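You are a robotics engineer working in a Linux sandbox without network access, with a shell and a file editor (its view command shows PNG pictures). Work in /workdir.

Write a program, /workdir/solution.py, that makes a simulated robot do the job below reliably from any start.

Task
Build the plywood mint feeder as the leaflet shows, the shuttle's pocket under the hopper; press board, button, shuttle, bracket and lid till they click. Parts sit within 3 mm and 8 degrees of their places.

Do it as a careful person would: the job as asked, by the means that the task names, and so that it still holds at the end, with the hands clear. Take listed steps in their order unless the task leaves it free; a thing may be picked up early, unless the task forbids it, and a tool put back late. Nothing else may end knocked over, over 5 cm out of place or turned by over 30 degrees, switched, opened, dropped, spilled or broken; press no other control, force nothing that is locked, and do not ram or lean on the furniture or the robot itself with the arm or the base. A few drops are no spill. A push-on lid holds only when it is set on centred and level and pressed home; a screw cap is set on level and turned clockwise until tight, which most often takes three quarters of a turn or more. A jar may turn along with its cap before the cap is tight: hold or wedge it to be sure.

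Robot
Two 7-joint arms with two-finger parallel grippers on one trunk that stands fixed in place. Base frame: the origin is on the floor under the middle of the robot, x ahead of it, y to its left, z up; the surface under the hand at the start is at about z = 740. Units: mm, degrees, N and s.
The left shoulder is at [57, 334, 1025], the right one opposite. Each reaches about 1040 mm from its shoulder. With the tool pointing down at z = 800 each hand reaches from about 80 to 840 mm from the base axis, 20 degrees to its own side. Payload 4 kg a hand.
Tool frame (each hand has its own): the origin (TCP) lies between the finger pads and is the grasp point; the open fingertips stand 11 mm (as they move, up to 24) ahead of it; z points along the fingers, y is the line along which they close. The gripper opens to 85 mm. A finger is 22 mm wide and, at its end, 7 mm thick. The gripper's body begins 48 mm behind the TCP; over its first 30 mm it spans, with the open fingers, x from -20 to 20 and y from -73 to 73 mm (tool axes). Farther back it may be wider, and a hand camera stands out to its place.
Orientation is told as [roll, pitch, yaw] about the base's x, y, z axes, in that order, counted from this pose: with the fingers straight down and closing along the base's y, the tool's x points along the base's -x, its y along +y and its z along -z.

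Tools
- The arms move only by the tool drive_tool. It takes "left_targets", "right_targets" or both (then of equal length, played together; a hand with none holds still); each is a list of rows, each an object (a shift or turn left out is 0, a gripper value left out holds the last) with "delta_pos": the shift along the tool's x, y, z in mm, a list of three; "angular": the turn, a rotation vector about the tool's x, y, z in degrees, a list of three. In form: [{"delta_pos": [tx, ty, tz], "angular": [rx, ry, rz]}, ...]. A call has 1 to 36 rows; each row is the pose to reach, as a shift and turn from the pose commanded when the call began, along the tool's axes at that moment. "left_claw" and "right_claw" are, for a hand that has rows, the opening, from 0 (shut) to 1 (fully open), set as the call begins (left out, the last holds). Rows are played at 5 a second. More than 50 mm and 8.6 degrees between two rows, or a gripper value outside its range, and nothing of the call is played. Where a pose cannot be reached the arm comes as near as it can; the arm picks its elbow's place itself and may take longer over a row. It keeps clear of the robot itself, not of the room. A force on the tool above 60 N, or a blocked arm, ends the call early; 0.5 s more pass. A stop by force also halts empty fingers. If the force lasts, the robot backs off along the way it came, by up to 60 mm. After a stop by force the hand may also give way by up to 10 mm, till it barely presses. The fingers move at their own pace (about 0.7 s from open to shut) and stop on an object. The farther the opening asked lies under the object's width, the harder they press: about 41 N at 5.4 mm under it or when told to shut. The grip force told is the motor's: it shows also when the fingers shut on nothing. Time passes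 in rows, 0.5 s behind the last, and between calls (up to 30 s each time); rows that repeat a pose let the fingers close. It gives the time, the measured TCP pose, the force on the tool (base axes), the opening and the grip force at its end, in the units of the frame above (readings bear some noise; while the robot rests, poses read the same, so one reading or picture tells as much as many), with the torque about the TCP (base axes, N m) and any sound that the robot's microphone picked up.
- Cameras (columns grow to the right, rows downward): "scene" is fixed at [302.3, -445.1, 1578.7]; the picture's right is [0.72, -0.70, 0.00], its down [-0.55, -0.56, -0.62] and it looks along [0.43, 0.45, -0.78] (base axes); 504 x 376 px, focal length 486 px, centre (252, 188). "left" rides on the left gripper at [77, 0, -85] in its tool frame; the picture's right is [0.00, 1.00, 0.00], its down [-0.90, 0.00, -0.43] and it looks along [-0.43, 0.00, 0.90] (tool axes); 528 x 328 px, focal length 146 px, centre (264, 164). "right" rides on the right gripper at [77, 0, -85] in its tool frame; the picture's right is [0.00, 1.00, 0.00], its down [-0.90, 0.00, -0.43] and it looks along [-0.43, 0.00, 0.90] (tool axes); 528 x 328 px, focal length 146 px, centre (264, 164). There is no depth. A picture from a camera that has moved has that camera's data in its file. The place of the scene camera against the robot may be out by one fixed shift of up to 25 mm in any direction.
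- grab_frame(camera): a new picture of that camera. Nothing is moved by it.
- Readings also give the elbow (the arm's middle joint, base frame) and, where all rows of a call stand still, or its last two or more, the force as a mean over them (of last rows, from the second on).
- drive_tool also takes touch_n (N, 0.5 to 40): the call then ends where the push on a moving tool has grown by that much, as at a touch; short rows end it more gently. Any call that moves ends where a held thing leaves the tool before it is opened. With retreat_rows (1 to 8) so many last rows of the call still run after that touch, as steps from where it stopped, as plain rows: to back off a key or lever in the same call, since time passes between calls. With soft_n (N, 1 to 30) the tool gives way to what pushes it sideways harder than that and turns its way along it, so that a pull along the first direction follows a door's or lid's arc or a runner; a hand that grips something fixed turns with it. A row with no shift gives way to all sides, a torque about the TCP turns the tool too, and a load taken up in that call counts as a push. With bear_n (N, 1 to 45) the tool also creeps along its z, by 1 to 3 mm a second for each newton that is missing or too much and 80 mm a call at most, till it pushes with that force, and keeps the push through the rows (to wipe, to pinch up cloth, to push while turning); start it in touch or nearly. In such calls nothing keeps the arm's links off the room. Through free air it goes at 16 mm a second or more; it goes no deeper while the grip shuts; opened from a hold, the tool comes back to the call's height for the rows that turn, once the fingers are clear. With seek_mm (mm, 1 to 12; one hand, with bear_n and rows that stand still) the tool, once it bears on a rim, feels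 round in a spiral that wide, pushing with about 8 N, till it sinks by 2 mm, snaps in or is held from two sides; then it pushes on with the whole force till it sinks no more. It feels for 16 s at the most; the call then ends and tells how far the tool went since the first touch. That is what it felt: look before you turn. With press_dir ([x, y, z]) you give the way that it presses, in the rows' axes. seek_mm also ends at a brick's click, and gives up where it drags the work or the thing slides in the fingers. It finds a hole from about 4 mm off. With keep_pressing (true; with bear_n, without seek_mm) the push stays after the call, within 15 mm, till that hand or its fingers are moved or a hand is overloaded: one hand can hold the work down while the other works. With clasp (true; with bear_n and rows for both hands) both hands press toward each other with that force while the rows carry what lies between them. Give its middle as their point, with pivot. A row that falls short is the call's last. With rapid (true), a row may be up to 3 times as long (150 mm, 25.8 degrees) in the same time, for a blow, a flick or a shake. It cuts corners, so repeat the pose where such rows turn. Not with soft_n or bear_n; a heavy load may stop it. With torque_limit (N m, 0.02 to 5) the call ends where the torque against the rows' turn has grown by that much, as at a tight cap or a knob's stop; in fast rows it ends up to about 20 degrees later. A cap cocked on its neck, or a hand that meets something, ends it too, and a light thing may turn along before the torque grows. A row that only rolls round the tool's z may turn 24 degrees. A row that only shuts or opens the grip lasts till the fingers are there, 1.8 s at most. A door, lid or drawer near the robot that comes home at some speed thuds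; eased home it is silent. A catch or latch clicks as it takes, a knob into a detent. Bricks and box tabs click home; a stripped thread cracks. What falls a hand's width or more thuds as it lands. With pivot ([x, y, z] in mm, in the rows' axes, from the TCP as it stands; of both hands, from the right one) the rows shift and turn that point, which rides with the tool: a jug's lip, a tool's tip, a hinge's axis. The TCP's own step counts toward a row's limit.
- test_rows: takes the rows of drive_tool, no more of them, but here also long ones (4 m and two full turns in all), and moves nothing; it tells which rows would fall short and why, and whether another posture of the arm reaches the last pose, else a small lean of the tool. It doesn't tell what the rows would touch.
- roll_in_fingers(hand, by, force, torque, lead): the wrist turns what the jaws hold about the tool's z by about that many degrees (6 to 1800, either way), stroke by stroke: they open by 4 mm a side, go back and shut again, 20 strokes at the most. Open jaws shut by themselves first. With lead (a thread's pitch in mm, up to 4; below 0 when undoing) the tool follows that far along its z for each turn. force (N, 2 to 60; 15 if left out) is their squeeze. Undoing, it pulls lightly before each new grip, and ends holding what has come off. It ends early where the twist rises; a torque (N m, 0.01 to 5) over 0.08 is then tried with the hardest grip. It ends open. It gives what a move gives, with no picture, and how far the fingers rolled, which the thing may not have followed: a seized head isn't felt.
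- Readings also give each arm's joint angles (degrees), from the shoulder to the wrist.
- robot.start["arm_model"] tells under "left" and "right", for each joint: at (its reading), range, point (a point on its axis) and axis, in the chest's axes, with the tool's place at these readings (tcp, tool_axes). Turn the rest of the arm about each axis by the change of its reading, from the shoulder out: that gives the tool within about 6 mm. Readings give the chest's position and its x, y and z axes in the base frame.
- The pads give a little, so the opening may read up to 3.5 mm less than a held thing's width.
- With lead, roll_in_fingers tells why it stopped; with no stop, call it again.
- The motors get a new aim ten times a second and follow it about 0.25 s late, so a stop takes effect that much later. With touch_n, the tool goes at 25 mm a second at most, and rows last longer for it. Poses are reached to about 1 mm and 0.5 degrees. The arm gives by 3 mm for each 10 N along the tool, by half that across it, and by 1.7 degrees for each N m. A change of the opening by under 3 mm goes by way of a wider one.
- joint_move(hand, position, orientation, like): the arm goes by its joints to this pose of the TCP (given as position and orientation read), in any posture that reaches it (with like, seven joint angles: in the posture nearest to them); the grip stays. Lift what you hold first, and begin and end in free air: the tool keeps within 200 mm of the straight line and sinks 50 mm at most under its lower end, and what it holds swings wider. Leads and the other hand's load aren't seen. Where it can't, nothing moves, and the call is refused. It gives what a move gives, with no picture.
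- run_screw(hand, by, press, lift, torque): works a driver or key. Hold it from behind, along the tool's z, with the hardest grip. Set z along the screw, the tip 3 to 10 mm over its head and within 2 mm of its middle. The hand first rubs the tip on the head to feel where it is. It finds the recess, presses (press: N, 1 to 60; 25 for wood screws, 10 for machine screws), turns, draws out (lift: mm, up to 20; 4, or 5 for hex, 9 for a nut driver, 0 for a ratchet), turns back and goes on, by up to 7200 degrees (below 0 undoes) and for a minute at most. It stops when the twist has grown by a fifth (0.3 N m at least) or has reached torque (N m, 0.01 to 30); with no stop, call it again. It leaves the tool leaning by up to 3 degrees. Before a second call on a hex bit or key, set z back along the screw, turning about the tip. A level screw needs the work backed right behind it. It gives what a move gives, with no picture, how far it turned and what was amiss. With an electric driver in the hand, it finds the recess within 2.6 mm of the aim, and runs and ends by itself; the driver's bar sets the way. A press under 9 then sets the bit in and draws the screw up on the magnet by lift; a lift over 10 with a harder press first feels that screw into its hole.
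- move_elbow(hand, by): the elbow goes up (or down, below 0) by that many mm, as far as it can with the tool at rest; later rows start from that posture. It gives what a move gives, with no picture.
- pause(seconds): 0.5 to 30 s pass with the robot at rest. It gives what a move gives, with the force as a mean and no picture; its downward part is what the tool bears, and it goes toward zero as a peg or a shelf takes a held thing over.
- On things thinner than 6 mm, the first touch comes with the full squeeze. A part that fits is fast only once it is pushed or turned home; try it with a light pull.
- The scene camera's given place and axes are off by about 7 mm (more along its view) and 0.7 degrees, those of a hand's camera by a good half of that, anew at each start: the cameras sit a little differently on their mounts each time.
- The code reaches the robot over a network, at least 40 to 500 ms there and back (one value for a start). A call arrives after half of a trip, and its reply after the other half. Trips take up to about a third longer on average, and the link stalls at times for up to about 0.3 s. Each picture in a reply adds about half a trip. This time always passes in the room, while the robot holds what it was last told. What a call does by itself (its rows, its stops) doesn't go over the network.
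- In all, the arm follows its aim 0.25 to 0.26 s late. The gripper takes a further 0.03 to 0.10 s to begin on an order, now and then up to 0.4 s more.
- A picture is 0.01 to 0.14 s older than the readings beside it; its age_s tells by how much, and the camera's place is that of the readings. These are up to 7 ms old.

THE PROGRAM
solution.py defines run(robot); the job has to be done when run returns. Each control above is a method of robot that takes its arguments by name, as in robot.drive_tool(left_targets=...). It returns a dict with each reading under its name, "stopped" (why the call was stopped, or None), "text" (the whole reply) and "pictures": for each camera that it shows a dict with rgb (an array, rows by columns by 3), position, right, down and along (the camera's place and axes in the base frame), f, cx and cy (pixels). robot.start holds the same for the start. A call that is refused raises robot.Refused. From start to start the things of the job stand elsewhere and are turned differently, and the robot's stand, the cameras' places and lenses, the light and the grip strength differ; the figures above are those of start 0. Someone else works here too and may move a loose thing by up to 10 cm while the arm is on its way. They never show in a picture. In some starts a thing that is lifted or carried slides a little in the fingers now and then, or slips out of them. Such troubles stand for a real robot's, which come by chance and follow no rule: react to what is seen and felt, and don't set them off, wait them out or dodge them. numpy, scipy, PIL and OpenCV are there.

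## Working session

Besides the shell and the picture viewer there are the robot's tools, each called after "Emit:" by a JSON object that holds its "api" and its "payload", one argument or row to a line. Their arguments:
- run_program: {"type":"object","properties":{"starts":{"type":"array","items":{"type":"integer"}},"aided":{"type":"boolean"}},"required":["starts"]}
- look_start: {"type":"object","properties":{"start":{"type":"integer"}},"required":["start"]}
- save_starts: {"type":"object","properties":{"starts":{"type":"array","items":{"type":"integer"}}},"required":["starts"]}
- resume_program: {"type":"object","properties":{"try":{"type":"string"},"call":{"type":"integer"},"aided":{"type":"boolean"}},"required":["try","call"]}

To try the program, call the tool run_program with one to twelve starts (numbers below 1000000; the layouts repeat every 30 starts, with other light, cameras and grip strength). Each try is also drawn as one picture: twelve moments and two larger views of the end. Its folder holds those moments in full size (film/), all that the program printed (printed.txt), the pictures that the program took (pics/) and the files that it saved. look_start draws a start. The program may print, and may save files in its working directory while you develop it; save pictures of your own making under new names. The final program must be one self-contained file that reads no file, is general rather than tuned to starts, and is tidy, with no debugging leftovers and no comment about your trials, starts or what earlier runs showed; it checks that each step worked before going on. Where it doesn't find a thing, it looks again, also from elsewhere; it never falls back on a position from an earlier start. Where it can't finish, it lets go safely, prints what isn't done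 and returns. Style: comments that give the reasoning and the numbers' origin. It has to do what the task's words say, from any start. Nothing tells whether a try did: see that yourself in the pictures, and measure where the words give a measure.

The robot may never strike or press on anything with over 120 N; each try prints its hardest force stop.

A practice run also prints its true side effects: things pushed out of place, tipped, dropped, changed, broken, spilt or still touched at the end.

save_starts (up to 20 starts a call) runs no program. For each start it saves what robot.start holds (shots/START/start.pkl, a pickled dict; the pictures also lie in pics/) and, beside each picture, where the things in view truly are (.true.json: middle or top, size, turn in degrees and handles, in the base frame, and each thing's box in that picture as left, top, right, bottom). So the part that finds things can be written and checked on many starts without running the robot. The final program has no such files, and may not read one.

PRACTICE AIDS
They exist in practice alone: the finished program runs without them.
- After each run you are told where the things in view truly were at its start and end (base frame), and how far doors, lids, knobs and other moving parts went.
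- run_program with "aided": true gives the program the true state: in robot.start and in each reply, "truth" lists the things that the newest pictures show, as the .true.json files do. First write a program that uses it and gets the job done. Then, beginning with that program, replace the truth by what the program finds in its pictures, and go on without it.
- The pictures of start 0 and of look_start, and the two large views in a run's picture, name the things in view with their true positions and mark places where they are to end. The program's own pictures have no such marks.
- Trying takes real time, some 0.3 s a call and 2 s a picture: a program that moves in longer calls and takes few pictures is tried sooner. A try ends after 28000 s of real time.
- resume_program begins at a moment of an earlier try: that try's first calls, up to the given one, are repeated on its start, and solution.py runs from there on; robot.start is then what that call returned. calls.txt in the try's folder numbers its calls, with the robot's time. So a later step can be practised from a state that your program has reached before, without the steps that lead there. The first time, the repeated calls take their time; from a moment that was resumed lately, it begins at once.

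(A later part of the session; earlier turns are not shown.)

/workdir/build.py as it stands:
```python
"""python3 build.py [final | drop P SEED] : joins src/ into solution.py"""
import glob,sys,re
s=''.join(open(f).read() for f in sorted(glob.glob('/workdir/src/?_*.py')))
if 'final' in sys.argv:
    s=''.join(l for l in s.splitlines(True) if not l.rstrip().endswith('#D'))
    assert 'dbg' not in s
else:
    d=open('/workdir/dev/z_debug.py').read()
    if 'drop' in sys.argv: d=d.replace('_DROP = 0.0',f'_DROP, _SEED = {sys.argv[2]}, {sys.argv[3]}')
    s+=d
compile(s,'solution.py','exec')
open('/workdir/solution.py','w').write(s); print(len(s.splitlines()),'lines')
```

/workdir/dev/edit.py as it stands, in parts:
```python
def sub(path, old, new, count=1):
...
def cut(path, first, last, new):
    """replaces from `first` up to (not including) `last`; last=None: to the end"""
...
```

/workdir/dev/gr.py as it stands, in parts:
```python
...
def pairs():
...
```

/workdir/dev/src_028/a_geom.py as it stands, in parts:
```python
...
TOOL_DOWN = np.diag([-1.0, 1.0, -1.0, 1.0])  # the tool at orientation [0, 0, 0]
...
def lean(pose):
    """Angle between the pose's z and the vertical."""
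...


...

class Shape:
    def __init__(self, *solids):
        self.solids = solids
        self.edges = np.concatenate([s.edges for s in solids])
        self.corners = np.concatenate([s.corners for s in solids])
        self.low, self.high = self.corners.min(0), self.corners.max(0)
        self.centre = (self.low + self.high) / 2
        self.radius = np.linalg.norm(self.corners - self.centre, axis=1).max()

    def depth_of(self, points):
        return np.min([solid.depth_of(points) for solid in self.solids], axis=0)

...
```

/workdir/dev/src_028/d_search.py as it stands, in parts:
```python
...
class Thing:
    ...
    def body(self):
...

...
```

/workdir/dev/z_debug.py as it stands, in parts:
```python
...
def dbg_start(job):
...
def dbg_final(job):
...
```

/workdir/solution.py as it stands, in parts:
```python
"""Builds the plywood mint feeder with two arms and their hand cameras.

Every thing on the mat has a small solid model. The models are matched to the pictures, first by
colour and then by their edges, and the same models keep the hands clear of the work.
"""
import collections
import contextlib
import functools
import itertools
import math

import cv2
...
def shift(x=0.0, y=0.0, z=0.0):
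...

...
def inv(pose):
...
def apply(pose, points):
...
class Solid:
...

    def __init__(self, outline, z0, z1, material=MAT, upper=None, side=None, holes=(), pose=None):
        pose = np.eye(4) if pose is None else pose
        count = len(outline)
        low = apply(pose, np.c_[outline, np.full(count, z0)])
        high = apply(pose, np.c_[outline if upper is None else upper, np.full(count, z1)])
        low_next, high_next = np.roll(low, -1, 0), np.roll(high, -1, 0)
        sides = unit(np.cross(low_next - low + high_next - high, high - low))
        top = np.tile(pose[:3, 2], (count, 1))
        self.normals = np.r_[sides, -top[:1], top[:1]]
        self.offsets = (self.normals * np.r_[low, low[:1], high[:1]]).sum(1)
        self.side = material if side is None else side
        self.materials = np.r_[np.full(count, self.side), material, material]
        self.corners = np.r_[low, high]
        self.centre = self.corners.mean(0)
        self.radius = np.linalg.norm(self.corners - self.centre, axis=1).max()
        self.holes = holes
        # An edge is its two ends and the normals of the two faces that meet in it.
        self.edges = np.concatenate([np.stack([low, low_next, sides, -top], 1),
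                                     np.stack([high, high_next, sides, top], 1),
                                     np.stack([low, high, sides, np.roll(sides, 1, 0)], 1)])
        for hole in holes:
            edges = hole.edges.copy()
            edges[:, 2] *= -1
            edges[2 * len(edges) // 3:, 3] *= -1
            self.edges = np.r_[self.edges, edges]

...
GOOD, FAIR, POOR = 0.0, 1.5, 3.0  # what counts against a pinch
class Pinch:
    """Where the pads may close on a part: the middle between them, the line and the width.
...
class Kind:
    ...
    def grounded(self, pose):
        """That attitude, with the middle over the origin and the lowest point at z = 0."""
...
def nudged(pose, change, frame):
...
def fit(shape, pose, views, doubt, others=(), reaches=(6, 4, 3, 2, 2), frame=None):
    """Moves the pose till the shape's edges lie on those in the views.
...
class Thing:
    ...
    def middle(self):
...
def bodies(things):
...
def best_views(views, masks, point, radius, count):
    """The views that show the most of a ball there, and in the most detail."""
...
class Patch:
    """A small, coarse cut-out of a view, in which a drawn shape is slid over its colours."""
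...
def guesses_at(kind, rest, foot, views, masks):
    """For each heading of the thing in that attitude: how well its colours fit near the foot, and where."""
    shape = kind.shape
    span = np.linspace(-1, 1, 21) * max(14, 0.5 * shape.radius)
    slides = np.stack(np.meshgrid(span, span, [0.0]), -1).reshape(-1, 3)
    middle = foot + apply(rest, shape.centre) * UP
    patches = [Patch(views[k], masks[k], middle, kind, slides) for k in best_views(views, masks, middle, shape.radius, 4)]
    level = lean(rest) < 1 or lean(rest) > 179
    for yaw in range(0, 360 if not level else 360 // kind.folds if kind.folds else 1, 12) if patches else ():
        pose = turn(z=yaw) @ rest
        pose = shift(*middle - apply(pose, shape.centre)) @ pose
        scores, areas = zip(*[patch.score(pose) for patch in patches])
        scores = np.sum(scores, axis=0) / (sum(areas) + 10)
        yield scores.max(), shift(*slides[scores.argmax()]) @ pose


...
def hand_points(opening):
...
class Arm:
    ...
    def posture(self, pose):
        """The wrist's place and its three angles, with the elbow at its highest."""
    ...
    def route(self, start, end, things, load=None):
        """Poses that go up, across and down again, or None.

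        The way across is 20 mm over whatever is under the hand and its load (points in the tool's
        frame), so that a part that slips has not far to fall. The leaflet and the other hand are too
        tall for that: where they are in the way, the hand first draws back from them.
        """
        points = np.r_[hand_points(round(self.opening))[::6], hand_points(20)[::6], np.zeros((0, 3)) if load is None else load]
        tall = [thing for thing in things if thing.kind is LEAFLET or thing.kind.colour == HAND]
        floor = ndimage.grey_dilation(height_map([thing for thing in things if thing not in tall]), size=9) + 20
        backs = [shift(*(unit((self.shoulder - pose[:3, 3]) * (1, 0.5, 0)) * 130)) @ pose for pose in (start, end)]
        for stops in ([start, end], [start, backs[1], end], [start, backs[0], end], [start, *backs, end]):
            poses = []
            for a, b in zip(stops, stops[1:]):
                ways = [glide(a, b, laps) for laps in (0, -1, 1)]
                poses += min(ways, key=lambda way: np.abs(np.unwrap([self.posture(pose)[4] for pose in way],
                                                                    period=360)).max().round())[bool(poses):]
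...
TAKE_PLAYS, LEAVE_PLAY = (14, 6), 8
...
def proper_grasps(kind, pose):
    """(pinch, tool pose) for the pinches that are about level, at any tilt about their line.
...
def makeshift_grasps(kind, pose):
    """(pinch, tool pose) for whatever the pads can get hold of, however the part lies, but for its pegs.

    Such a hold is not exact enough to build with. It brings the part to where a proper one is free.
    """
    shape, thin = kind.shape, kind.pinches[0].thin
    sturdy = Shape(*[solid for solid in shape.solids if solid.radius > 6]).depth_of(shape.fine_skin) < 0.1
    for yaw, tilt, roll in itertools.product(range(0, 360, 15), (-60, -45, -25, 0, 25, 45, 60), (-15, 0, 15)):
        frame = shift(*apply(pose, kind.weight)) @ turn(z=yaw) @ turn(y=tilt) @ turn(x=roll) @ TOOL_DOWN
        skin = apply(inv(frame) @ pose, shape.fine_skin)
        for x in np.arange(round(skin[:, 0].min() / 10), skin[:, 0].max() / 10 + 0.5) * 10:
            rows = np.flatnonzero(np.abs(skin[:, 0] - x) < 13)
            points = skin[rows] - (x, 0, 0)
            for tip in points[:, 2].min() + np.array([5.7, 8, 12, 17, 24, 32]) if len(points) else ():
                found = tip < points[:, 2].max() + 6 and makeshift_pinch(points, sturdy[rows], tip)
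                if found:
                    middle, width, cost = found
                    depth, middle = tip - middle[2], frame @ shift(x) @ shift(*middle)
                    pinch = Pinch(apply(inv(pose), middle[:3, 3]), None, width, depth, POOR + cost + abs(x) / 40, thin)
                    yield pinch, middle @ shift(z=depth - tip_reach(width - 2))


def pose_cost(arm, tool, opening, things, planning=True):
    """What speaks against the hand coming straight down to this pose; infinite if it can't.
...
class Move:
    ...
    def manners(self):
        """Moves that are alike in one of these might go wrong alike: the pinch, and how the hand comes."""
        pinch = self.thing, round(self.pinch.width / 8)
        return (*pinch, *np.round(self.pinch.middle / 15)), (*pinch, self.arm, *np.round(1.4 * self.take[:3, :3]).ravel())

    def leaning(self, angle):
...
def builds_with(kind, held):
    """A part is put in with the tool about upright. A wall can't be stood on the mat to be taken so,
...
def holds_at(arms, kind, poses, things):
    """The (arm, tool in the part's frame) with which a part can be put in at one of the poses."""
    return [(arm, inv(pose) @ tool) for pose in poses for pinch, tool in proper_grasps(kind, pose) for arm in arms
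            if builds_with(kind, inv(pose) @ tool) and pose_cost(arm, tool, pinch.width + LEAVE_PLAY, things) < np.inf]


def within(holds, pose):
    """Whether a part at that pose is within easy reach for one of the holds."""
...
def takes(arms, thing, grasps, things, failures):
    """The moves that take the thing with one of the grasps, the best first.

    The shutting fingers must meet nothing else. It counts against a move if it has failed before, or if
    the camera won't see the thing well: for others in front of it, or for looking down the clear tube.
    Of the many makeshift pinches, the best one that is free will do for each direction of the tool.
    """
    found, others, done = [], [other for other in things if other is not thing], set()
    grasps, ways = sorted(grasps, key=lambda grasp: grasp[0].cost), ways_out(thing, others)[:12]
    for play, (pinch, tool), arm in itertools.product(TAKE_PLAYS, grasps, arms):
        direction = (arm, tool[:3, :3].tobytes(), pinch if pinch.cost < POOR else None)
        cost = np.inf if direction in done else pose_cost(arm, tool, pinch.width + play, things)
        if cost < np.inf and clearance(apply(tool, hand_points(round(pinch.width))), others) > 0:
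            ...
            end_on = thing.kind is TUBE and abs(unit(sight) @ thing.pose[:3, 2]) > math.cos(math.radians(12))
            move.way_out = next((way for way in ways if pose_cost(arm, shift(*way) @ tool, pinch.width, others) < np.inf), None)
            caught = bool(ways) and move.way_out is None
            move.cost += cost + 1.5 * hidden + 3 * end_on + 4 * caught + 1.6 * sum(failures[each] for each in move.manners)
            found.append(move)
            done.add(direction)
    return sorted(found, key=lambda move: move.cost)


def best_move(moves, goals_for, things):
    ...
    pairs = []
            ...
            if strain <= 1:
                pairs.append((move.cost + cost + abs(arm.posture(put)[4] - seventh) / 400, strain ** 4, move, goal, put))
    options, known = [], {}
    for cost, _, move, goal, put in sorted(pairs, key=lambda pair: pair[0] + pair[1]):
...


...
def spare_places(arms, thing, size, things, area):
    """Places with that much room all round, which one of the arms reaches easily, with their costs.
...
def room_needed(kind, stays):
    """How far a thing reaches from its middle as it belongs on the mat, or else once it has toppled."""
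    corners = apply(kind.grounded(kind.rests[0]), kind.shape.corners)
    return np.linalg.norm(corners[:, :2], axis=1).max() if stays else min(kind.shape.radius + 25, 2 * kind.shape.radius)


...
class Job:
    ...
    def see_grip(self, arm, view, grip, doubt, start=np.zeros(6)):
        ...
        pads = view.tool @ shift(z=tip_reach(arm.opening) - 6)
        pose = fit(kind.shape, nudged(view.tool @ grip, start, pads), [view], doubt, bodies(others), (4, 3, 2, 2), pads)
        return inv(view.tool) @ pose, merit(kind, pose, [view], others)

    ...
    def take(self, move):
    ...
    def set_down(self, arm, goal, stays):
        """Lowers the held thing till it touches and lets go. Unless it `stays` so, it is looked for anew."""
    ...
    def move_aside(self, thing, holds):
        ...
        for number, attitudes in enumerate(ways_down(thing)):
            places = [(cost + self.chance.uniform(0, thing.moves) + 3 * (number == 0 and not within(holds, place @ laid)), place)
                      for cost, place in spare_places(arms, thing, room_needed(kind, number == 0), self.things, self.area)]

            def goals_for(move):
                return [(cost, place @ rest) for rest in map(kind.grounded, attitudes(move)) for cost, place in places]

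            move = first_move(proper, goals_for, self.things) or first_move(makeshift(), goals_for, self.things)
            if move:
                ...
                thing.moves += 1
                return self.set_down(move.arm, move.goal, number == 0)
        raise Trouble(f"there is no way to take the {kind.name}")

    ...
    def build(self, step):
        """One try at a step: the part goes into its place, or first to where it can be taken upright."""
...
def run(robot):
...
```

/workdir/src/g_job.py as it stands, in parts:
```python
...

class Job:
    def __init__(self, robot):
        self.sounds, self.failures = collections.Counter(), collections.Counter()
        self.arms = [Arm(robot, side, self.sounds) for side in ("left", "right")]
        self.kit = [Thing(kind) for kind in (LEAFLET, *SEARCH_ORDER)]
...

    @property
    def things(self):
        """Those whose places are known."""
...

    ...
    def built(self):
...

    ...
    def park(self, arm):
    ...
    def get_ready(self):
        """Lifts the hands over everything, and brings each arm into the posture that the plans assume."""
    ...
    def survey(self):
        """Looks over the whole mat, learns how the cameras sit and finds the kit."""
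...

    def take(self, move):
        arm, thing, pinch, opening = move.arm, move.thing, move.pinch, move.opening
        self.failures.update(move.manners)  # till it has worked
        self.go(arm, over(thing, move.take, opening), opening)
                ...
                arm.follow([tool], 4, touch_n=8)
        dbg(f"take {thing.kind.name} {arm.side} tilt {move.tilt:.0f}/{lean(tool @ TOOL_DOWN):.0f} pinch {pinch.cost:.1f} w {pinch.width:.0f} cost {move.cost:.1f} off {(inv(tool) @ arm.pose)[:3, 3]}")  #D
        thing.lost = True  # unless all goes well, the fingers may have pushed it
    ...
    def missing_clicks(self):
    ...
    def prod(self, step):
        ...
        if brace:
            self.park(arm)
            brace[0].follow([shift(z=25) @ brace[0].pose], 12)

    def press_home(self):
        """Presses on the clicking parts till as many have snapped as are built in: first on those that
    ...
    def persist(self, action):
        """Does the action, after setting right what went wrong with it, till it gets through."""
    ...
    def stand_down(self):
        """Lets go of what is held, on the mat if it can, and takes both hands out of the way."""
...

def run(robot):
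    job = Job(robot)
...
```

```bash
cd /workdir; python3 - <<'E'
exec(open('/workdir/dev/edit.py').read())
cut(A,'"""Builds the plywood','import collections','''"""Builds the plywood mint feeder with two arms and their hand cameras.

Every thing on the mat has a small solid model. The models are matched to the pictures, first by
colour and then by their edges, and the same models keep the hands clear of the work.

The hands look the mat over and bring the base to where both of them reach it. Then the parts go in
in the leaflet's order: board, button, cup, servo, walls, deck, shuttle, bracket, tube and lid. Each
is looked at before it is taken, in the fingers and in its place, and the clicks are counted by ear.
What has been moved or has slipped is looked for, stood up again if need be, and put in anew.
"""
''')
sub(D,'''    patches = [Patch(views[k], masks[k], middle, kind, slides) for k in best_views(views, masks, middle, shape.radius, 4)]
''','''    patches = [Patch(views[k], masks[k], middle, kind, slides)
               for k in best_views(views, masks, middle, shape.radius, 4)]
''')
sub(E,'''        points = np.r_[hand_points(round(self.opening))[::6], hand_points(20)[::6], np.zeros((0, 3)) if load is None else load]
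''','''        points = np.r_[hand_points(round(self.opening))[::6], hand_points(20)[::6]]
        points = points if load is None else np.r_[points, load]
''')
sub(F,'''                    pinch = Pinch(apply(inv(pose), middle[:3, 3]), None, width, depth, POOR + cost + abs(x) / 40, thin)
''','''                    cost += POOR + abs(x) / 40  # far from its weight, the part would swing
                    pinch = Pinch(apply(inv(pose), middle[:3, 3]), None, width, depth, cost, thin)
''')
sub(F,'''        pinch = self.thing, round(self.pinch.width / 8)
        return (*pinch, *np.round(self.pinch.middle / 15)), (*pinch, self.arm, *np.round(1.4 * self.take[:3, :3]).ravel())
''','''        hold = self.thing, round(self.pinch.width / 8)
        place, attitude = np.round(self.pinch.middle / 15), np.round(1.4 * self.take[:3, :3]).ravel()
        return (*hold, *place), (*hold, self.arm, *attitude)
''')
sub(F,'''    return [(arm, inv(pose) @ tool) for pose in poses for pinch, tool in proper_grasps(kind, pose) for arm in arms
            if builds_with(kind, inv(pose) @ tool) and pose_cost(arm, tool, pinch.width + LEAVE_PLAY, things) < np.inf]
''','''    return [(arm, inv(pose) @ tool) for pose in poses for pinch, tool in proper_grasps(kind, pose)
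            for arm in arms if builds_with(kind, inv(pose) @ tool)
            and pose_cost(arm, tool, pinch.width + LEAVE_PLAY, things) < np.inf]
''')
sub(F,'''            move.way_out = next((way for way in ways if pose_cost(arm, shift(*way) @ tool, pinch.width, others) < np.inf), None)
            caught = bool(ways) and move.way_out is None
            move.cost += cost + 1.5 * hidden + 3 * end_on + 4 * caught + 1.6 * sum(failures[each] for each in move.manners)
''','''            move.way_out = next((way for way in ways
                                 if pose_cost(arm, shift(*way) @ tool, pinch.width, others) < np.inf), None)
            caught = bool(ways) and move.way_out is None
            failed = sum(failures[manner] for manner in move.manners)
            move.cost += cost + 1.5 * hidden + 3 * end_on + 4 * caught + 1.6 * failed
''')
sub(F,'''                pairs.append((move.cost + cost + abs(arm.posture(put)[4] - seventh) / 400, strain ** 4, move, goal, put))
''','''                cost += move.cost + abs(arm.posture(put)[4] - seventh) / 400
                pairs.append((cost, strain ** 4, move, goal, put))
''')
sub(F,'''    corners = apply(kind.grounded(kind.rests[0]), kind.shape.corners)
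    return np.linalg.norm(corners[:, :2], axis=1).max() if stays else min(kind.shape.radius + 25, 2 * kind.shape.radius)
''','''    corners, radius = apply(kind.grounded(kind.rests[0]), kind.shape.corners), kind.shape.radius
    return np.linalg.norm(corners[:, :2], axis=1).max() if stays else min(radius + 25, 2 * radius)
''')
sub(G,'''        pose = fit(kind.shape, nudged(view.tool @ grip, start, pads), [view], doubt, bodies(others), (4, 3, 2, 2), pads)
''','''        pose = nudged(view.tool @ grip, start, pads)
        pose = fit(kind.shape, pose, [view], doubt, bodies(others), (4, 3, 2, 2), pads)
''')
sub(G,'''            places = [(cost + self.chance.uniform(0, thing.moves) + 3 * (number == 0 and not within(holds, place @ laid)), place)
                      for cost, place in spare_places(arms, thing, room_needed(kind, number == 0), self.things, self.area)]

            def goals_for(move):
                return [(cost, place @ rest) for rest in map(kind.grounded, attitudes(move)) for cost, place in places]

''','''            stays, places = number == 0, []
            for cost, place in spare_places(arms, thing, room_needed(kind, stays), self.things, self.area):
                useless = stays and not within(holds, place @ laid)
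                places.append((cost + self.chance.uniform(0, thing.moves) + 3 * useless, place))

            def goals_for(move):
                rests = map(kind.grounded, attitudes(move))
                return [(cost, place @ rest) for rest in rests for cost, place in places]

''')
sub(G,"return self.set_down(move.arm, move.goal, number == 0)","return self.set_down(move.arm, move.goal, stays)")
E
cat > dev/lint.py <<'E'
import ast,re,collections,subprocess
subprocess.run(['python3','/workdir/build.py','final'])
s=open('/workdir/solution.py').read(); t=ast.parse(s)
words=collections.Counter(re.findall(r'[A-Za-z_]\w*',re.sub(r'#.*','',re.sub(r'""".*?"""','',s,flags=re.S))))
for n in ast.walk(t):
    names=[]
    if isinstance(n,(ast.FunctionDef,ast.ClassDef)): names=[n.name]
    if isinstance(n,(ast.Import,ast.ImportFrom)): names=[(a.asname or a.name) for a in n.names]
    if isinstance(n,ast.Name) and isinstance(n.ctx,ast.Store): names=[n.id]
    if isinstance(n,ast.Attribute) and isinstance(n.ctx,ast.Store): names=[n.attr]
    for x in names:
        if words[x]<2 and x!='_': print('once',x,n.lineno)
loads={n.attr for n in ast.walk(t) if isinstance(n,ast.Attribute) and isinstance(n.ctx,ast.Load)}
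print('attr never read',{n.attr for n in ast.walk(t) if isinstance(n,ast.Attribute) and isinstance(n.ctx,ast.Store)}-loads)
print('methods never used',[m.name for c in t.body if isinstance(c,ast.ClassDef) for m in c.body if isinstance(m,ast.FunctionDef) and m.name not in loads and not m.name.startswith('__')])
for f in ast.walk(t):
    if isinstance(f,ast.FunctionDef):
        st={n.id for n in ast.walk(f) if isinstance(n,ast.Name) and isinstance(n.ctx,ast.Store)}|{a.arg for a in f.args.args}
        ld={n.id for n in ast.walk(f) if isinstance(n,ast.Name) and isinstance(n.ctx,ast.Load)}
        if st-ld-{'_','self'}: print('unused in',f.name,st-ld-{'_','self'})
print('no docstring:',[f.name for f in ast.walk(t) if isinstance(f,(ast.FunctionDef,ast.ClassDef)) and not ast.get_docstring(f) and f.end_lineno-f.lineno>9 and f.name!='__init__'])
print('longest',max(map(len,s.split('\n'))))
E
python3 dev/lint.py
```

```text
2345 lines
once run 2326
attr never read set()
methods never used ['tilt']
no docstring: ['Shape', 'Job', 'run', 'take']
longest 118
```

```bash
cd /workdir; python3 - <<'E'
exec(open('/workdir/dev/edit.py').read())
cut(F,'''    @property
    def tilt(self):''','''    @property
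    def manners''','')
sub(G,'tilt {move.tilt:.0f}/','tilt {lean(move.held @ TOOL_DOWN):.0f}/')
sub(A,'''class Shape:
''','''class Shape:
    """Solids that together make one rigid body."""

''')
sub(G,'''class Job:
''','''class Job:
    """What is known of the kit and of the steps, and the actions that carry the work forward."""

''')
sub(G,'''    def take(self, move):
''','''    def take(self, move):
        """Looks at the thing from over it, grips it and notes how it lies between the pads."""
''')
cut(G,'''def run(robot):''',None,'''    def report(self):
        if self.undone:
            print("Not put in: " + ", ".join(step.kind.name for step in self.undone) + ".")
        elif self.silent or self.missing_clicks() > 0:
            print("All parts are in their places, but not every click was heard.")
        else:
            print("The feeder is built.")


def run(robot):
    """Builds the feeder. The last look at it may undo a step, which is then done again."""
    job = Job(robot)
    dbg_start(job)  #D
    try:
        job.get_ready()
        job.survey()
        while job.undone:
            job.persist(job.advance)
            if not job.undone:
                job.persist(job.press_home)
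                job.persist(job.inspect)
    except Trouble as trouble:
        print(f"Giving up: {trouble}.")
    finally:
        job.stand_down()
        job.report()
    dbg_final(job)  #D
''')
sub(G,'''                self.park(arm)


    def report''','''                self.park(arm)

    def report''')
E
python3 dev/lint.py; python3 build.py drop 0.3 7
```

```text
2349 lines
once run 2334
attr never read set()
methods never used []
no docstring: []
longest 118
2483 lines
```

Emit:
{"api": "run_program", "payload": {
  "starts": [92,94,96,98,100,102,104,106],
  "aided": true
}}

```text
start 92: the program ran to its end; ended at 2360 s after 850 calls; force stops 0; side effects: none; picture: runs/029_start92/film.png
truly, at the start (base frame, mm): feeder base middle [625.0, 17.0, 769.0], turned -90.0 degrees; micro servo middle [476.0, 108.0, 757.0], turned 141.0 degrees; catch cup middle [452.0, 331.0, 755.0], turned -131.0 degrees; feeder wall middle [600.0, 345.0, 783.0], turned -90.0 degrees; feeder wall middle [600.0, 290.0, 783.0], turned -90.0 degrees; feeder deck middle [475.0, -288.0, 747.0], turned -160.0 degrees; hopper tube middle [685.0, 172.0, 782.0], turned 32.0 degrees; feeder controller board middle [463.0, 233.0, 745.0], turned -22.0 degrees; feed button middle [402.0, -112.0, 751.0], turned -168.0 degrees; mint shuttle middle [417.0, -20.0, 749.0], turned -16.0 degrees; hopper bracket middle [692.0, -308.0, 748.0], turned -62.0 degrees; hopper lid middle [655.0, -158.0, 746.0], turned 1.0 degrees; feeder leaflet middle [874.0, 87.0, 873.0], turned -82.0 degrees
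truly, at the end (base frame, mm): feeder base middle [540.0, -19.0, 769.0], turned -90.0 degrees; feeder wall middle [574.0, -96.0, 783.0], turned 90.0 degrees; feeder controller board middle [504.0, 19.0, 764.0], turned -90.0 degrees; feed button middle [504.0, -71.0, 768.0], turned 75.0 degrees; hopper lid middle [555.0, -451.0, 746.0], turned -112.0 degrees; yellow banana plug middle [442.0, -645.0, 746.0], turned -90.0 degrees
Trying again: the part left the fingers.
Trying again: the part left the fingers.
Trying again: the part left the fingers.
Trying again: the part left the fingers.
Trying again: the part left the fingers.
Trying again: the part left the fingers.
Trying again: stopped in row 1 (left hand): the held thing left the tool; the commanded pose is now the measured one.
Trying again: the part left the fingers.
Trying again: the part left the fingers.
Trying again: the shuttle is not where it was.
Trying again: the part left the fingers.
Trying again: the part left the fingers.
Trying again: the part left the fingers.
Trying again: the lid lies the other way round.
Trying again: the lid lies the other way round.
Trying again: the lid lies the other way round.
Trying again: the lid lies the other way round.
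Trying again: the lid lies the other way round.
Trying again: the lid lies the other way round.
Trying again: the lid lies the other way round.
Trying again: the lid has been tried too often.
Trying again: the lid has been tried too often.
Trying again: the lid has been tried too often.
Trying again: the lid has been tried too often.
Trying again: the lid has been tried too often.
Giving up: the lid has been tried too often.
Not put in: lid.

start 94: the program ran to its end; ended at 753 s after 369 calls; force stops 0; side effects: none; picture: runs/029_start94/film.png
truly, at the start (base frame, mm): feeder base middle [643.0, 30.0, 769.0], turned -93.0 degrees; micro servo middle [686.0, 410.0, 757.0], turned 17.0 degrees; catch cup middle [496.0, 134.0, 755.0], turned 17.0 degrees; feeder wall middle [650.0, 345.0, 783.0], turned -90.0 degrees; feeder wall middle [650.0, 290.0, 783.0], turned -90.0 degrees; feeder deck middle [630.0, -205.0, 759.0], turned -90.0 degrees; hopper tube middle [624.0, -342.0, 782.0], turned 149.0 degrees; feeder controller board middle [442.0, 37.0, 745.0], turned 24.0 degrees; feed button middle [488.0, -317.0, 751.0], turned -129.0 degrees; mint shuttle middle [436.0, -194.0, 749.0], turned 32.0 degrees; hopper bracket middle [807.0, -331.0, 748.0], turned 118.0 degrees; hopper lid middle [755.0, -136.0, 746.0], turned 75.0 degrees; feeder leaflet middle [867.0, 211.0, 873.0], turned -85.0 degrees
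truly, at the end (base frame, mm): feeder base middle [559.0, -20.0, 769.0], turned -120.0 degrees; catch cup middle [594.0, -5.0, 770.0], turned 3.0 degrees; feeder wall middle [627.0, 29.0, 783.0], turned -120.0 degrees; feeder wall middle [551.0, -103.0, 783.0], turned -120.0 degrees; feeder deck middle [589.0, -37.0, 820.0], turned -120.0 degrees; hopper tube middle [575.0, -55.0, 870.0], turned -177.0 degrees; feeder controller board middle [547.0, 31.0, 764.0], turned -120.0 degrees; feed button middle [502.0, -47.0, 768.0], turned -94.0 degrees; mint shuttle middle [590.0, -61.0, 829.0], turned -121.0 degrees; hopper bracket middle [568.0, -66.0, 829.0], turned -121.0 degrees; hopper lid middle [575.0, -55.0, 910.0], turned 90.0 degrees; yellow banana plug middle [492.0, -645.0, 746.0], turned -90.0 degrees
Trying again: the base is not where it was.
Trying again: the part left the fingers.
Trying again: the part left the fingers.
Trying again: the part left the fingers.
The feeder is built.

start 96: the program ran to its end; ended at 764 s after 386 calls; force stops 0; side effects: none; picture: runs/029_start96/film.png
truly, at the start (base frame, mm): feeder base middle [643.0, -169.0, 769.0], turned -14.0 degrees; micro servo middle [781.0, 87.0, 757.0], turned -83.0 degrees; catch cup middle [705.0, 41.0, 755.0], turned -121.0 degrees; feeder wall middle [700.0, 195.0, 783.0], turned -90.0 degrees; feeder wall middle [700.0, 140.0, 783.0], turned -90.0 degrees; feeder deck middle [720.0, -468.0, 754.0], turned 105.0 degrees; hopper tube middle [813.0, -475.0, 782.0], turned 77.0 degrees; feeder controller board middle [576.0, 6.0, 745.0], turned 66.0 degrees; feed button middle [480.0, -83.0, 751.0], turned -16.0 degrees; mint shuttle middle [553.0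, -414.0, 749.0], turned 125.0 degrees; hopper bracket middle [514.0, -313.0, 748.0], turned 59.0 degrees; hopper lid middle [471.0, -223.0, 746.0], turned -52.0 degrees
truly, at the end (base frame, mm): feeder base middle [420.0, 41.0, 769.0], turned 0.0 degrees; micro servo middle [425.0, 94.0, 807.0], turned 0.0 degrees; catch cup middle [388.0, 62.0, 770.0], turned 179.0 degrees; feeder wall middle [344.0, 74.0, 783.0], turned -180.0 degrees; feeder deck middle [419.0, 75.0, 820.0], turned 1.0 degrees; hopper tube middle [442.0, 71.0, 870.0], turned 138.0 degrees; feeder controller board middle [381.0, 4.0, 764.0], turned 0.0 degrees; mint shuttle middle [439.0, 89.0, 829.0], turned 0.0 degrees; hopper bracket middle [455.0, 71.0, 829.0], turned 1.0 degrees; hopper lid middle [442.0, 71.0, 910.0], turned -19.0 degrees
Trying again: the part left the fingers.
Trying again: the part left the fingers.
The feeder is built.

start 98: the program ran to its end; ended at 658 s after 331 calls; force stops 0; side effects: none; picture: runs/029_start98/film.png
truly, at the start (base frame, mm): feeder base middle [657.0, -7.0, 769.0], turned 26.0 degrees; micro servo middle [396.0, -119.0, 757.0], turned -129.0 degrees; catch cup middle [695.0, 146.0, 755.0], turned -73.0 degrees; feeder wall middle [600.0, 345.0, 783.0], turned -90.0 degrees; feeder wall middle [600.0, 290.0, 783.0], turned -90.0 degrees; feeder deck middle [582.0, -280.0, 756.0], turned -91.0 degrees; hopper tube middle [479.0, -1.0, 782.0], turned -7.0 degrees; feeder controller board middle [481.0, 262.0, 745.0], turned 39.0 degrees; feed button middle [578.0, 154.0, 751.0], turned 112.0 degrees; mint shuttle middle [700.0, -263.0, 749.0], turned 15.0 degrees; hopper bracket middle [304.0, -161.0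, 748.0], turned -36.0 degrees; hopper lid middle [459.0, 98.0, 746.0], turned 49.0 degrees
truly, at the end (base frame, mm): feeder base middle [361.0, 142.0, 769.0], turned -120.0 degrees; catch cup middle [395.0, 158.0, 770.0], turned -89.0 degrees; feeder wall middle [352.0, 59.0, 783.0], turned -120.0 degrees; feeder wall middle [428.0, 190.0, 783.0], turned -120.0 degrees; feeder deck middle [390.0, 125.0, 820.0], turned -120.0 degrees; hopper tube middle [376.0, 108.0, 870.0], turned -7.0 degrees; feeder controller board middle [349.0, 193.0, 764.0], turned -120.0 degrees; feed button middle [304.0, 115.0, 768.0], turned 65.0 degrees; mint shuttle middle [392.0, 101.0, 829.0], turned -120.0 degrees; hopper bracket middle [370.0, 96.0, 829.0], turned -121.0 degrees; hopper lid middle [376.0, 108.0, 910.0], turned 43.0 degrees; yellow banana plug middle [442.0, -645.0, 746.0], turned -90.0 degrees
The feeder is built.

start 100: the program ran to its end; ended at 881 s after 406 calls; force stops 0; side effects: none; picture: runs/029_start100/film.png
truly, at the start (base frame, mm): feeder base middle [759.0, -36.0, 769.0], turned 89.0 degrees; micro servo middle [623.0, 94.0, 757.0], turned 173.0 degrees; catch cup middle [748.0, 310.0, 755.0], turned 137.0 degrees; feeder wall middle [700.0, 245.0, 783.0], turned -90.0 degrees; feeder wall middle [700.0, 190.0, 783.0], turned -90.0 degrees; feeder deck middle [684.0, -345.0, 759.0], turned 99.0 degrees; hopper tube middle [526.0, -210.0, 782.0], turned -81.0 degrees; feeder controller board middle [603.0, -131.0, 745.0], turned -130.0 degrees; feed button middle [511.0, -150.0, 751.0], turned 112.0 degrees; mint shuttle middle [593.0, -305.0, 749.0], turned 6.0 degrees; hopper bracket middle [730.0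, -185.0, 748.0], turned -77.0 degrees; hopper lid middle [655.0, 147.0, 746.0], turned -10.0 degrees
truly, at the end (base frame, mm): feeder base middle [480.0, 0.0, 769.0], turned 90.0 degrees; feeder wall middle [446.0, 76.0, 783.0], turned -90.0 degrees; feeder wall middle [445.0, -76.0, 783.0], turned -90.0 degrees; feeder deck middle [446.0, 0.0, 820.0], turned 90.0 degrees; hopper tube middle [450.0, 22.0, 870.0], turned 126.0 degrees; feeder controller board middle [515.0, -39.0, 764.0], turned 89.0 degrees; feed button middle [516.0, 52.0, 768.0], turned 127.0 degrees; mint shuttle middle [432.0, 20.0, 829.0], turned 89.0 degrees; hopper bracket middle [450.0, 35.0, 829.0], turned 90.0 degrees; hopper lid middle [450.0, 22.0, 910.0], turned -26.0 degrees; yellow banana plug middle [542.0, -745.0, 746.0], turned -90.0 degrees
Trying again: the part left the fingers.
Trying again: the part left the fingers.
Trying again: the fingers did not close on the tube.
Trying again: the part left the fingers.
The feeder is built.

start 102: the program ran to its end; ended at 1496 s after 606 calls; force stops 0; side effects: none; picture: runs/029_start102/film.png
truly, at the start (base frame, mm): feeder base middle [500.0, -164.0, 769.0], turned 43.0 degrees; micro servo middle [593.0, 22.0, 757.0], turned 67.0 degrees; catch cup middle [611.0, 246.0, 755.0], turned 47.0 degrees; feeder wall middle [600.0, 145.0, 783.0], turned -90.0 degrees; feeder wall middle [600.0, 90.0, 783.0], turned -90.0 degrees; feeder deck middle [591.0, -452.0, 759.0], turned 104.0 degrees; hopper tube middle [533.0, 9.0, 782.0], turned -101.0 degrees; feeder controller board middle [504.0, 157.0, 745.0], turned -87.0 degrees; feed button middle [658.0, -44.0, 751.0], turned 128.0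 degrees; mint shuttle middle [416.0, -413.0, 749.0], turned -39.0 degrees; hopper bracket middle [700.0, -443.0, 748.0], turned -11.0 degrees; hopper lid middle [659.0, -111.0, 746.0], turned 164.0 degrees
truly, at the end (base frame, mm): feeder base middle [360.0, -1.0, 769.0], turned 90.0 degrees; catch cup middle [339.0, -33.0, 770.0], turned 3.0 degrees; feeder wall middle [326.0, -77.0, 783.0], turned -90.0 degrees; feeder wall middle [326.0, 75.0, 783.0], turned -90.0 degrees; feeder deck middle [326.0, -1.0, 820.0], turned 90.0 degrees; hopper tube middle [331.0, 21.0, 870.0], turned -118.0 degrees; feeder controller board middle [396.0, -40.0, 764.0], turned 90.0 degrees; feed button middle [396.0, 51.0, 768.0], turned -22.0 degrees; mint shuttle middle [313.0, 19.0, 829.0], turned 89.0 degrees; hopper bracket middle [330.0, 34.0, 829.0], turned 91.0 degrees; hopper lid middle [518.0, -27.0, 746.0], turned 18.0 degrees
Trying again: the part left the fingers.
Trying again: the servo is not where it was.
Trying again: the part left the fingers.
Trying again: the lid lies the other way round.
Trying again: the lid lies the other way round.
Trying again: the lid lies the other way round.
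Trying again: the lid lies the other way round.
Trying again: the lid lies the other way round.
Trying again: the lid lies the other way round.
Trying again: the lid lies the other way round.
Trying again: the lid has been tried too often.
Trying again: the lid has been tried too often.
Trying again: the lid has been tried too often.
Trying again: the lid has been tried too often.
Trying again: the lid has been tried too often.
Giving up: the lid has been tried too often.
Not put in: lid.

start 104: the program ran to its end; ended at 1402 s after 350 calls; force stops 0; side effects: none; picture: runs/029_start104/film.png
truly, at the start (base frame, mm): feeder base middle [712.0, -134.0, 769.0], turned 13.0 degrees; micro servo middle [503.0, 11.0, 757.0], turned 166.0 degrees; catch cup middle [694.0, 6.0, 755.0], turned -164.0 degrees; feeder wall middle [700.0, 195.0, 783.0], turned -90.0 degrees; feeder wall middle [700.0, 140.0, 783.0], turned -90.0 degrees; feeder deck middle [479.0, -166.0, 747.0], turned 167.0 degrees; hopper tube middle [847.0, -254.0, 782.0], turned -8.0 degrees; feeder controller board middle [455.0, 88.0, 745.0], turned 89.0 degrees; feed button middle [603.0, -462.0, 751.0], turned -71.0 degrees; mint shuttle middle [604.0, -344.0, 749.0], turned -63.0 degrees; hopper bracket middle [756.0, -462.0, 748.0], turned 126.0 degrees; hopper lid middle [460.0, -302.0, 746.0], turned 152.0 degrees
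truly, at the end (base frame, mm): feeder base middle [380.0, -1.0, 769.0], turned 90.0 degrees; micro servo middle [503.0, 11.0, 757.0], turned 166.0 degrees; catch cup middle [694.0, 6.0, 755.0], turned -164.0 degrees; feeder wall middle [700.0, 195.0, 783.0], turned -90.0 degrees; feeder wall middle [700.0, 140.0, 783.0], turned -90.0 degrees; feeder deck middle [479.0, -166.0, 747.0], turned 167.0 degrees; hopper tube middle [847.0, -254.0, 782.0], turned -8.0 degrees; feeder controller board middle [310.0, -94.0, 760.0], turned 114.0 degrees; feed button middle [603.0, -462.0, 751.0], turned -71.0 degrees; mint shuttle middle [604.0, -344.0, 749.0], turned -63.0 degrees; hopper bracket middle [756.0, -462.0, 748.0], turned 126.0 degrees; hopper lid middle [460.0, -302.0, 746.0], turned 152.0 degrees
Trying again: the part left the fingers.
Trying again: the board is not where it was.
Trying again: the board was not found.
Trying again: the board was not found.
Trying again: the board was not found.
Trying again: the board was not found.
Trying again: the board was not found.
Giving up: the board was not found.
Not put in: board, button, cup, servo, wall, wall, deck, shuttle, bracket, tube, lid.

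start 106: the program ran to its end; ended at 1318 s after 586 calls; force stops 0; side effects: none; picture: runs/029_start106/film.png
truly, at the start (base frame, mm): feeder base middle [638.0, 63.0, 769.0], turned 161.0 degrees; micro servo middle [659.0, 252.0, 757.0], turned 119.0 degrees; catch cup middle [381.0, 207.0, 755.0], turned 96.0 degrees; feeder wall middle [600.0, 295.0, 783.0], turned -90.0 degrees; feeder wall middle [600.0, 240.0, 783.0], turned -90.0 degrees; feeder deck middle [677.0, -338.0, 751.0], turned -118.0 degrees; hopper tube middle [483.0, 74.0, 782.0], turned -94.0 degrees; feeder controller board middle [429.0, 291.0, 745.0], turned -94.0 degrees; feed button middle [439.0, 9.0, 751.0], turned 11.0 degrees; mint shuttle middle [407.0, -326.0, 749.0], turned 172.0 degrees; hopper bracket middle [417.0, -218.0, 748.0], turned 57.0 degrees; hopper lid middle [742.0, -178.0, 746.0], turned 112.0 degrees
truly, at the end (base frame, mm): feeder base middle [539.0, -60.0, 769.0], turned -150.0 degrees; micro servo middle [561.0, -109.0, 807.0], turned -150.0 degrees; feeder wall middle [500.0, 400.0, 743.0], turned -90.0 degrees; feeder deck middle [677.0, -338.0, 751.0], turned -118.0 degrees; hopper tube middle [483.0, 74.0, 782.0], turned -94.0 degrees; feed button middle [476.0, -55.0, 768.0], turned -5.0 degrees; mint shuttle middle [407.0, -326.0, 749.0], turned 172.0 degrees; hopper bracket middle [417.0, -218.0, 748.0], turned 57.0 degrees; hopper lid middle [742.0, -178.0, 746.0], turned 112.0 degrees; yellow banana plug middle [442.0, -695.0, 746.0], turned -90.0 degrees
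Trying again: the part left the fingers.
Trying again: the part left the fingers.
Trying again: the cup is not where it was.
Trying again: the part left the fingers.
Trying again: the part left the fingers.
Trying again: the part left the fingers.
Trying again: the part left the fingers.
Trying again: the part left the fingers.
Trying again: the wall has been tried too often.
Trying again: the wall has been tried too often.
Trying again: the wall has been tried too often.
Trying again: the wall has been tried too often.
Trying again: the wall has been tried too often.
Giving up: the wall has been tried too often.
Not put in: wall, deck, shuttle, bracket, tube, lid.
```

```bash
cd /workdir; for r in 92 102; do echo == $r; awk '/take lid|PRACTICE DROP lid/{f=1} f' runs/029_start$r/log.txt | grep -v FINAL | cut -c1-200 | head -32; done
```

```text
== 92
(v156)[1526/603] take lid right tilt 0/0 pinch 0.0 w 34 cost 0.9 off [ 0.4  0.7 -0.3]
[1528/605]   grip taken lid o 32.4 f 14.0 0.75 | 0.83 [ 0.  -0.6  0. ] [-1.1  0.4 -0.1] <T [ 0.6 -0.3 -0.2] y0 t0/0>
(v157)[1531/606] PRACTICE DROP lid at 5/13 [ 94.7  84.1 122.2]
[1532/607]     reply right {'right_claw': 0.49882352941176467} F [0.4 0.2 0. ] {'heard': 'thud'} 
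[1532/607] TROUBLE the part left the fingers
[1551/615] find again lid 0.75 (array([ 654.3, -112.2,  755.5]), -14, 91) <T [-0.8  0.5  0.6] y0 t90/91>
(v158)(v159)(v160)[1577/622]   base 0.91 shift [0.6 0.2] turn -0.08 <T [-0.   0.9 -0.5] y0 t0/0>
(v161)(v162)(v163)[1577/622]   inspect board 0.78 misfit 0.29 showing 427 <T [-0.  -0.   0.9] y-0 t0/1>
[1577/622]   inspect button 0.70 misfit 0.31 showing 245 <T [0.  0.8 0.6] y0 t0/1>
[1577/622]   inspect cup 0.37 misfit 0.97 showing 30 <T [-2.2  1.6 -1. ] y0 t0/1>
[1577/622]   inspect servo 0.00 misfit 0.41 showing 0 <T [ 0.6 -0.3  1. ] y-3 t0/0>
[1577/622]   inspect wall 0.72 misfit 0.19 showing 42 <T [-0.7  1.1 -0.1] y1 t0/1>
[1577/622]   inspect wall 0.76 misfit 0.17 showing 82 <T [-0.2 -0.4 -0.1] y-0 t0/1>
[1577/622]   inspect deck 0.91 misfit 0.21 showing 262 <T [-0.6  0.7 -0.2] y0 t0/0>
[1577/622]   inspect shuttle 0.74 misfit 0.38 showing 194 <T [-0.2  0.4  1. ] y0 t0/2>
[1577/622]   inspect bracket 0.64 misfit 0.27 showing 274 <T [-0.1 -0.1 -0.9] y-1 t0/2>
[1577/622]   inspect tube 0.47 misfit 0.26 showing 353 <T [-0.8  0.4 -0.2] y0 t0/1>
[1612/624] confirm lid [0.76, 0.67] moved [0.5 1.4] False <T [-0.4  0.2 -0.7] y0 t90/91>
(v164)[1618/628] take lid right tilt 91/16 pinch 3.8 w 34 cost 5.7 off [ 0.4 -0.2  0.3]
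[1619/630]   grip taken lid o 33.3 f 13.7 0.42 | 0.50 [-0.3 -0.6  0. ] [-0.1  0.5 -0.8] <T [ 0.1 -1.1 -0.2] y0 t90/91>
(v165)[1624/632]     miss right [  3.1 -51.1  41.6] 11.6 {}
[1624/632]     reply right {} F [0.2 0.  2.2] {'stopped': 'stopped in row 13 (right hand): the held thing left the tool; the commanded pose is now the measured one', 'stopped in row 13 (right hand)': 
[1624/632] TROUBLE the part left the fingers
[1648/641] find again lid 0.59 (array([647.5, -82.4, 740. ]), 0, 0) <T [-0.5 -0.6  0.1] y0 t180/0>
(v166)(v167)(v168)[1680/646] confirm lid [0.54, 0.46] moved [0.5 0. ] False <T [-0.8 -0.3  0.1] y0 t180/0>
(v169)[1680/646] TROUBLE the lid lies the other way round
[1717/649] confirm lid [0.61, 0.54] moved [1.5 5.9] False <T [-0.  -1.4  0.7] y0 t180/180>
(v170)[1720/651] take lid right tilt 135/45 pinch 0.0 w 34 cost 4.5 off [-0.3 -0.3  0.1]
[1722/653]   grip taken lid o 33.8 f 16.2 0.08 | 0.49 [-2.4 -0.1  0.4] [-0.  -2.8  0.2] <T [-0.3 -0.7 -1.2] y0 t179/180>
(v171)[1732/657]   grip hover lid o 32.3 f 14.4 0.60 | 0.60 [-0.  0.  0.] [-0.  0.  0.] | 0.60 [-0.  0.  0.] [-0.  0.  0.] <T [-1.  -0.6 -1. ] y0 t71/70>
(v172)[1737/659] set down lid lean 70 off [-0.  -0.2  0.9] force [-0.9  1.4  5.6]
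[1762/670] find again lid 0.69 (array([652.7, 204.3, 740. ]), 0, 0) <T [-0.7  0.7  0.1] y0 t180/0>
== 102
(v68)[714/363] take lid right tilt 0/0 pinch 0.0 w 34 cost 1.0 off [-0.9 -0.7 -0.7]
[715/365]   grip taken lid o 33.3 f 15.3 0.73 | 0.78 [ 0.3 -0.2 -0. ] [ 0.8  0.8 -0.1] <T [ 0.1 -0.7 -0.1] y0 t0/0>
(v69)[718/366] PRACTICE DROP lid at 9/19 [ -41.5 -134.9   99.5]
[719/367]     reply right {'right_claw': 0.5094117647058823} F [-0.1 -0.2 -0.2] {'heard': 'thud'} 
[719/367] TROUBLE the part left the fingers
[734/375] find again lid 0.71 (array([494.4, -68.5, 740. ]), 0, 0) <T [0.6 0.5 0.1] y0 t180/0>
(v70)(v71)(v72)[734/375]   moved deck stand 0.59 [ 580.7 -400.6] (np.float64(52.250306531289084), np.float64(14.305037335424203)) 
[760/382]   base 0.87 shift [ 0.  -0.4] turn 0.02 <T [-0.   0.4 -0.5] y-0 t0/0>
(v73)(v74)(v75)[760/382]   inspect board 0.77 misfit 0.28 showing 412 <T [0.1 0.3 0.8] y-1 t0/1>
[760/382]   inspect button 0.69 misfit 0.66 showing 261 <T [ 0.4  0.6 -0.4] y0 t0/4>
[760/382]   inspect cup 0.27 misfit 0.91 showing 56 <T [ 1.3 -1.9  0.7] y0 t0/7>
[760/382]   inspect servo 0.00 misfit 0.16 showing 0 <T [ 0.5 -0.   1. ] y0 t0/0>
[760/382]   inspect wall 0.78 misfit 0.20 showing 75 <T [ 0.5  0.5 -0.1] y-0 t0/1>
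[760/382]   inspect wall 0.78 misfit 0.33 showing 64 <T [-0.1  0.7 -0.9] y1 t0/0>
[760/382]   inspect deck 0.88 misfit 0.30 showing 279 <T [ 0.4  0.  -0.7] y0 t0/1>
[760/382]   inspect shuttle 0.85 misfit 0.25 showing 163 <T [0.9 0.5 0.3] y-2 t0/1>
[760/382]   inspect bracket 0.56 misfit 0.50 showing 334 <T [-0.1  0.3 -1. ] y-1 t0/4>
[760/382]   inspect tube 0.43 misfit 0.16 showing 323 <T [ 0.6  0.2 -0.4] y0 t0/1>
[775/385] confirm lid [0.5, 0.6] moved [3.9 3.4] False <T [ 3.4 -1.5 -0.9] y0 t180/3>
(v76)[775/385] TROUBLE the lid lies the other way round
[811/388] confirm lid [0.5, 0.52] moved [2.2 4. ] False <T [ 3.8 -3.4  0. ] y0 t180/180>
(v77)[816/391] take lid right tilt 135/45 pinch 0.0 w 34 cost 3.8 off [ 0.4 -0.8 -0.9]
[817/393]   grip taken lid o 33.6 f 13.9 0.17 | 0.49 [-0.1 -0.2  0.4] [ 0.1 -3.9 -0.2] <T [ 4.1 -0.8 -4.1] y0 t180/180>
(v78)[824/397]   grip hover lid o 33.6 f 13.7 0.38 | 0.38 [ 0.  -0.  -0.2] [-0. -0.  0.] | 0.78 [ 1.5 -0.  -1.2] [-0.   4.8  0. ] <T [ 3.2 -0.7 -3.9] y0 t70/70>
(v79)[830/400] set down lid lean 70 off [ 0.9 -0.1 -0.8] force [-0.1  0.5  4.6]
[849/409] find again lid 0.72 (array([ 554.6, -134.1,  740. ]), 0, 0) <T [-0.6  0.1  0.1] y0 t180/0>
(v80)(v81)(v82)[863/411] confirm lid [0.51, 0.67] moved [4.1 3.5] False <T [-0.2  3.7 -0.9] y0 t180/4>
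(v83)[863/411] TROUBLE the lid lies the other way round
[899/415] confirm lid [0.53, 0.59] moved [8.  4.9] False <T [ 0.4 -4.7 -0.2] y0 t180/179>
(v84)[905/419] take lid right tilt 135/46 pinch 0.0 w 34 cost 4.9 off [0.5 0.2 1. ]
[906/421]   grip taken lid o 33.0 f 10.1 0.11 | 0.47 [ 1.4  0.2 -0.1] [-0.2  0.9  0.8] <T [ 3.7 -0.1 -3.3] y0 t180/179>
(v85)[913/425]   grip hover lid o 33.0 f 10.2 0.73 | 0.79 [ 0.   0.  -0.5] [-0. -0.  0.] | 0.79 [ 0.   0.  -0.5] [-0. -0.  0.] <T [ 3.2  0.2 -3.3] y0 t69/70>
```

```bash
cd /workdir; echo == 104; grep -v -E "found|FINAL" runs/029_start104/log.txt | cut -c1-220 | head -28
```

```text
== 104
[125/44] confirm board [0.73, 0.59] moved [0.3 0.2] False <T [-0.4 -0.   0. ] y0 t0/0>
(v1)[131/48] take board right tilt 0/0 pinch 0.0 w 54 cost 0.9 off [-0.4 -0.8  0.2]
[133/50]   grip taken board o 54.1 f 19.4 0.56 | 0.63 [ 0.6  0.  -0. ] [-0.  -0.1 -0.1] <T [0.7 0.4 0. ] y-0 t0/0>
(v2)[137/51] PRACTICE DROP board at 10/17 [-93.1  69.4  49.9]
[138/52] TROUBLE the part left the fingers
[157/60] find again board 0.69 (array([606.4, -86. , 753.9]), 38, 1) <T [0.1 0.5 1.1] y0 t0/1>
(v3)(v4)(v5)[202/67]   base 0.86 shift [-0.1 -0.1] turn -0.04 <T [ 0.6  0.3 -0.5] y1 t0/0>
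(v6)(v7)(v8)[211/69] confirm base [0.86] moved [0.2 0. ] False <T [ 0.4  0.2 -0.5] y1 t0/0>
(v9)[217/72] take base right tilt 0/0 pinch 0.0 w 18 cost 1.4 off [-0.5 -1.3  0.2]
[218/74]   grip taken base o 18.3 f 20.0 0.62 | 0.84 [ 0.5 -0.2  0.2] [ 0.2  0.1 -0.2] <T [ 0.2 -1.   0.1] y-0 t0/0>
(v10)[226/77]   grip hover base o 18.3 f 19.7 0.43 | *0.65 [-0.   0.   2.2] [-0.  0.  0.] | *0.65 [-0.   0.   2.2] [-0.  0.  0.] <T [ 0.2 -0.9  3.4] y0 t1/0>
(v11)[232/80] set down base lean 0 off [-0.4 -0.6  0.4] force [-0.4  0.4  2.3]
[236/83] confirm base [0.83] moved [0.4 0. ] False <T [ 0.2 -0.1 -0.5] y0 t0/0>
(v12)[241/85] confirm board [0.0, 0.0, -0.12] moved [  5.7 177.2] False <T [-292.5   -5.1    1.1] y-101 t0/1>
(v13)[241/85] TROUBLE the board is not where it was
[262/94] find again board 0.00 None 
(v14)(v15)(v16)[354/123] find again board 0.20 (array([309. , -93.5, 754.4]), 114, 1) <T [0.7 0.1 0.6] y0 t0/1>
(v17)(v18)(v19)[404/130] find again board 0.28 (array([309.2, -93.4, 754.6]), 114, 1) <T [0.4 0.1 0.4] y-0 t0/1>
[454/137] find again board 0.00 None 
(v23)(v24)(v25)[547/166] find again board 0.26 (array([309.5, -93.4, 754.7]), 114, 1) <T [ 0.2 -0.   0.3] y-0 t0/1>
(v26)(v27)(v28)[597/173] find again board 0.27 (array([309.1, -93.5, 754.4]), 114, 1) <T [0.5 0.  0.6] y-0 t0/1>
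[647/180] find again board 0.00 None 
(v32)(v33)(v34)[738/209] find again board 0.23 (array([309.6, -93.4, 755. ]), 114, 1) <T [ 0.1 -0.   0. ] y-0 t0/1>
(v35)(v36)(v37)[788/216] find again board 0.27 (array([309.1, -93.5, 754.2]), 114, 1) <T [0.5 0.1 0.8] y0 t0/1>
[839/223] find again board 0.00 None 
(v41)(v42)(v43)[930/252] find again board 0.22 (array([309.5, -93.5, 754.7]), 115, 2) <T [0.2 0.  0.3] y-1 t0/2>
(v44)(v45)(v46)[980/259] find again board 0.28 (array([309. , -93.5, 754.3]), 114, 2) <T [0.5 0.1 0.7] y-0 t0/2>
[1031/266] find again board 0.00 None 
```

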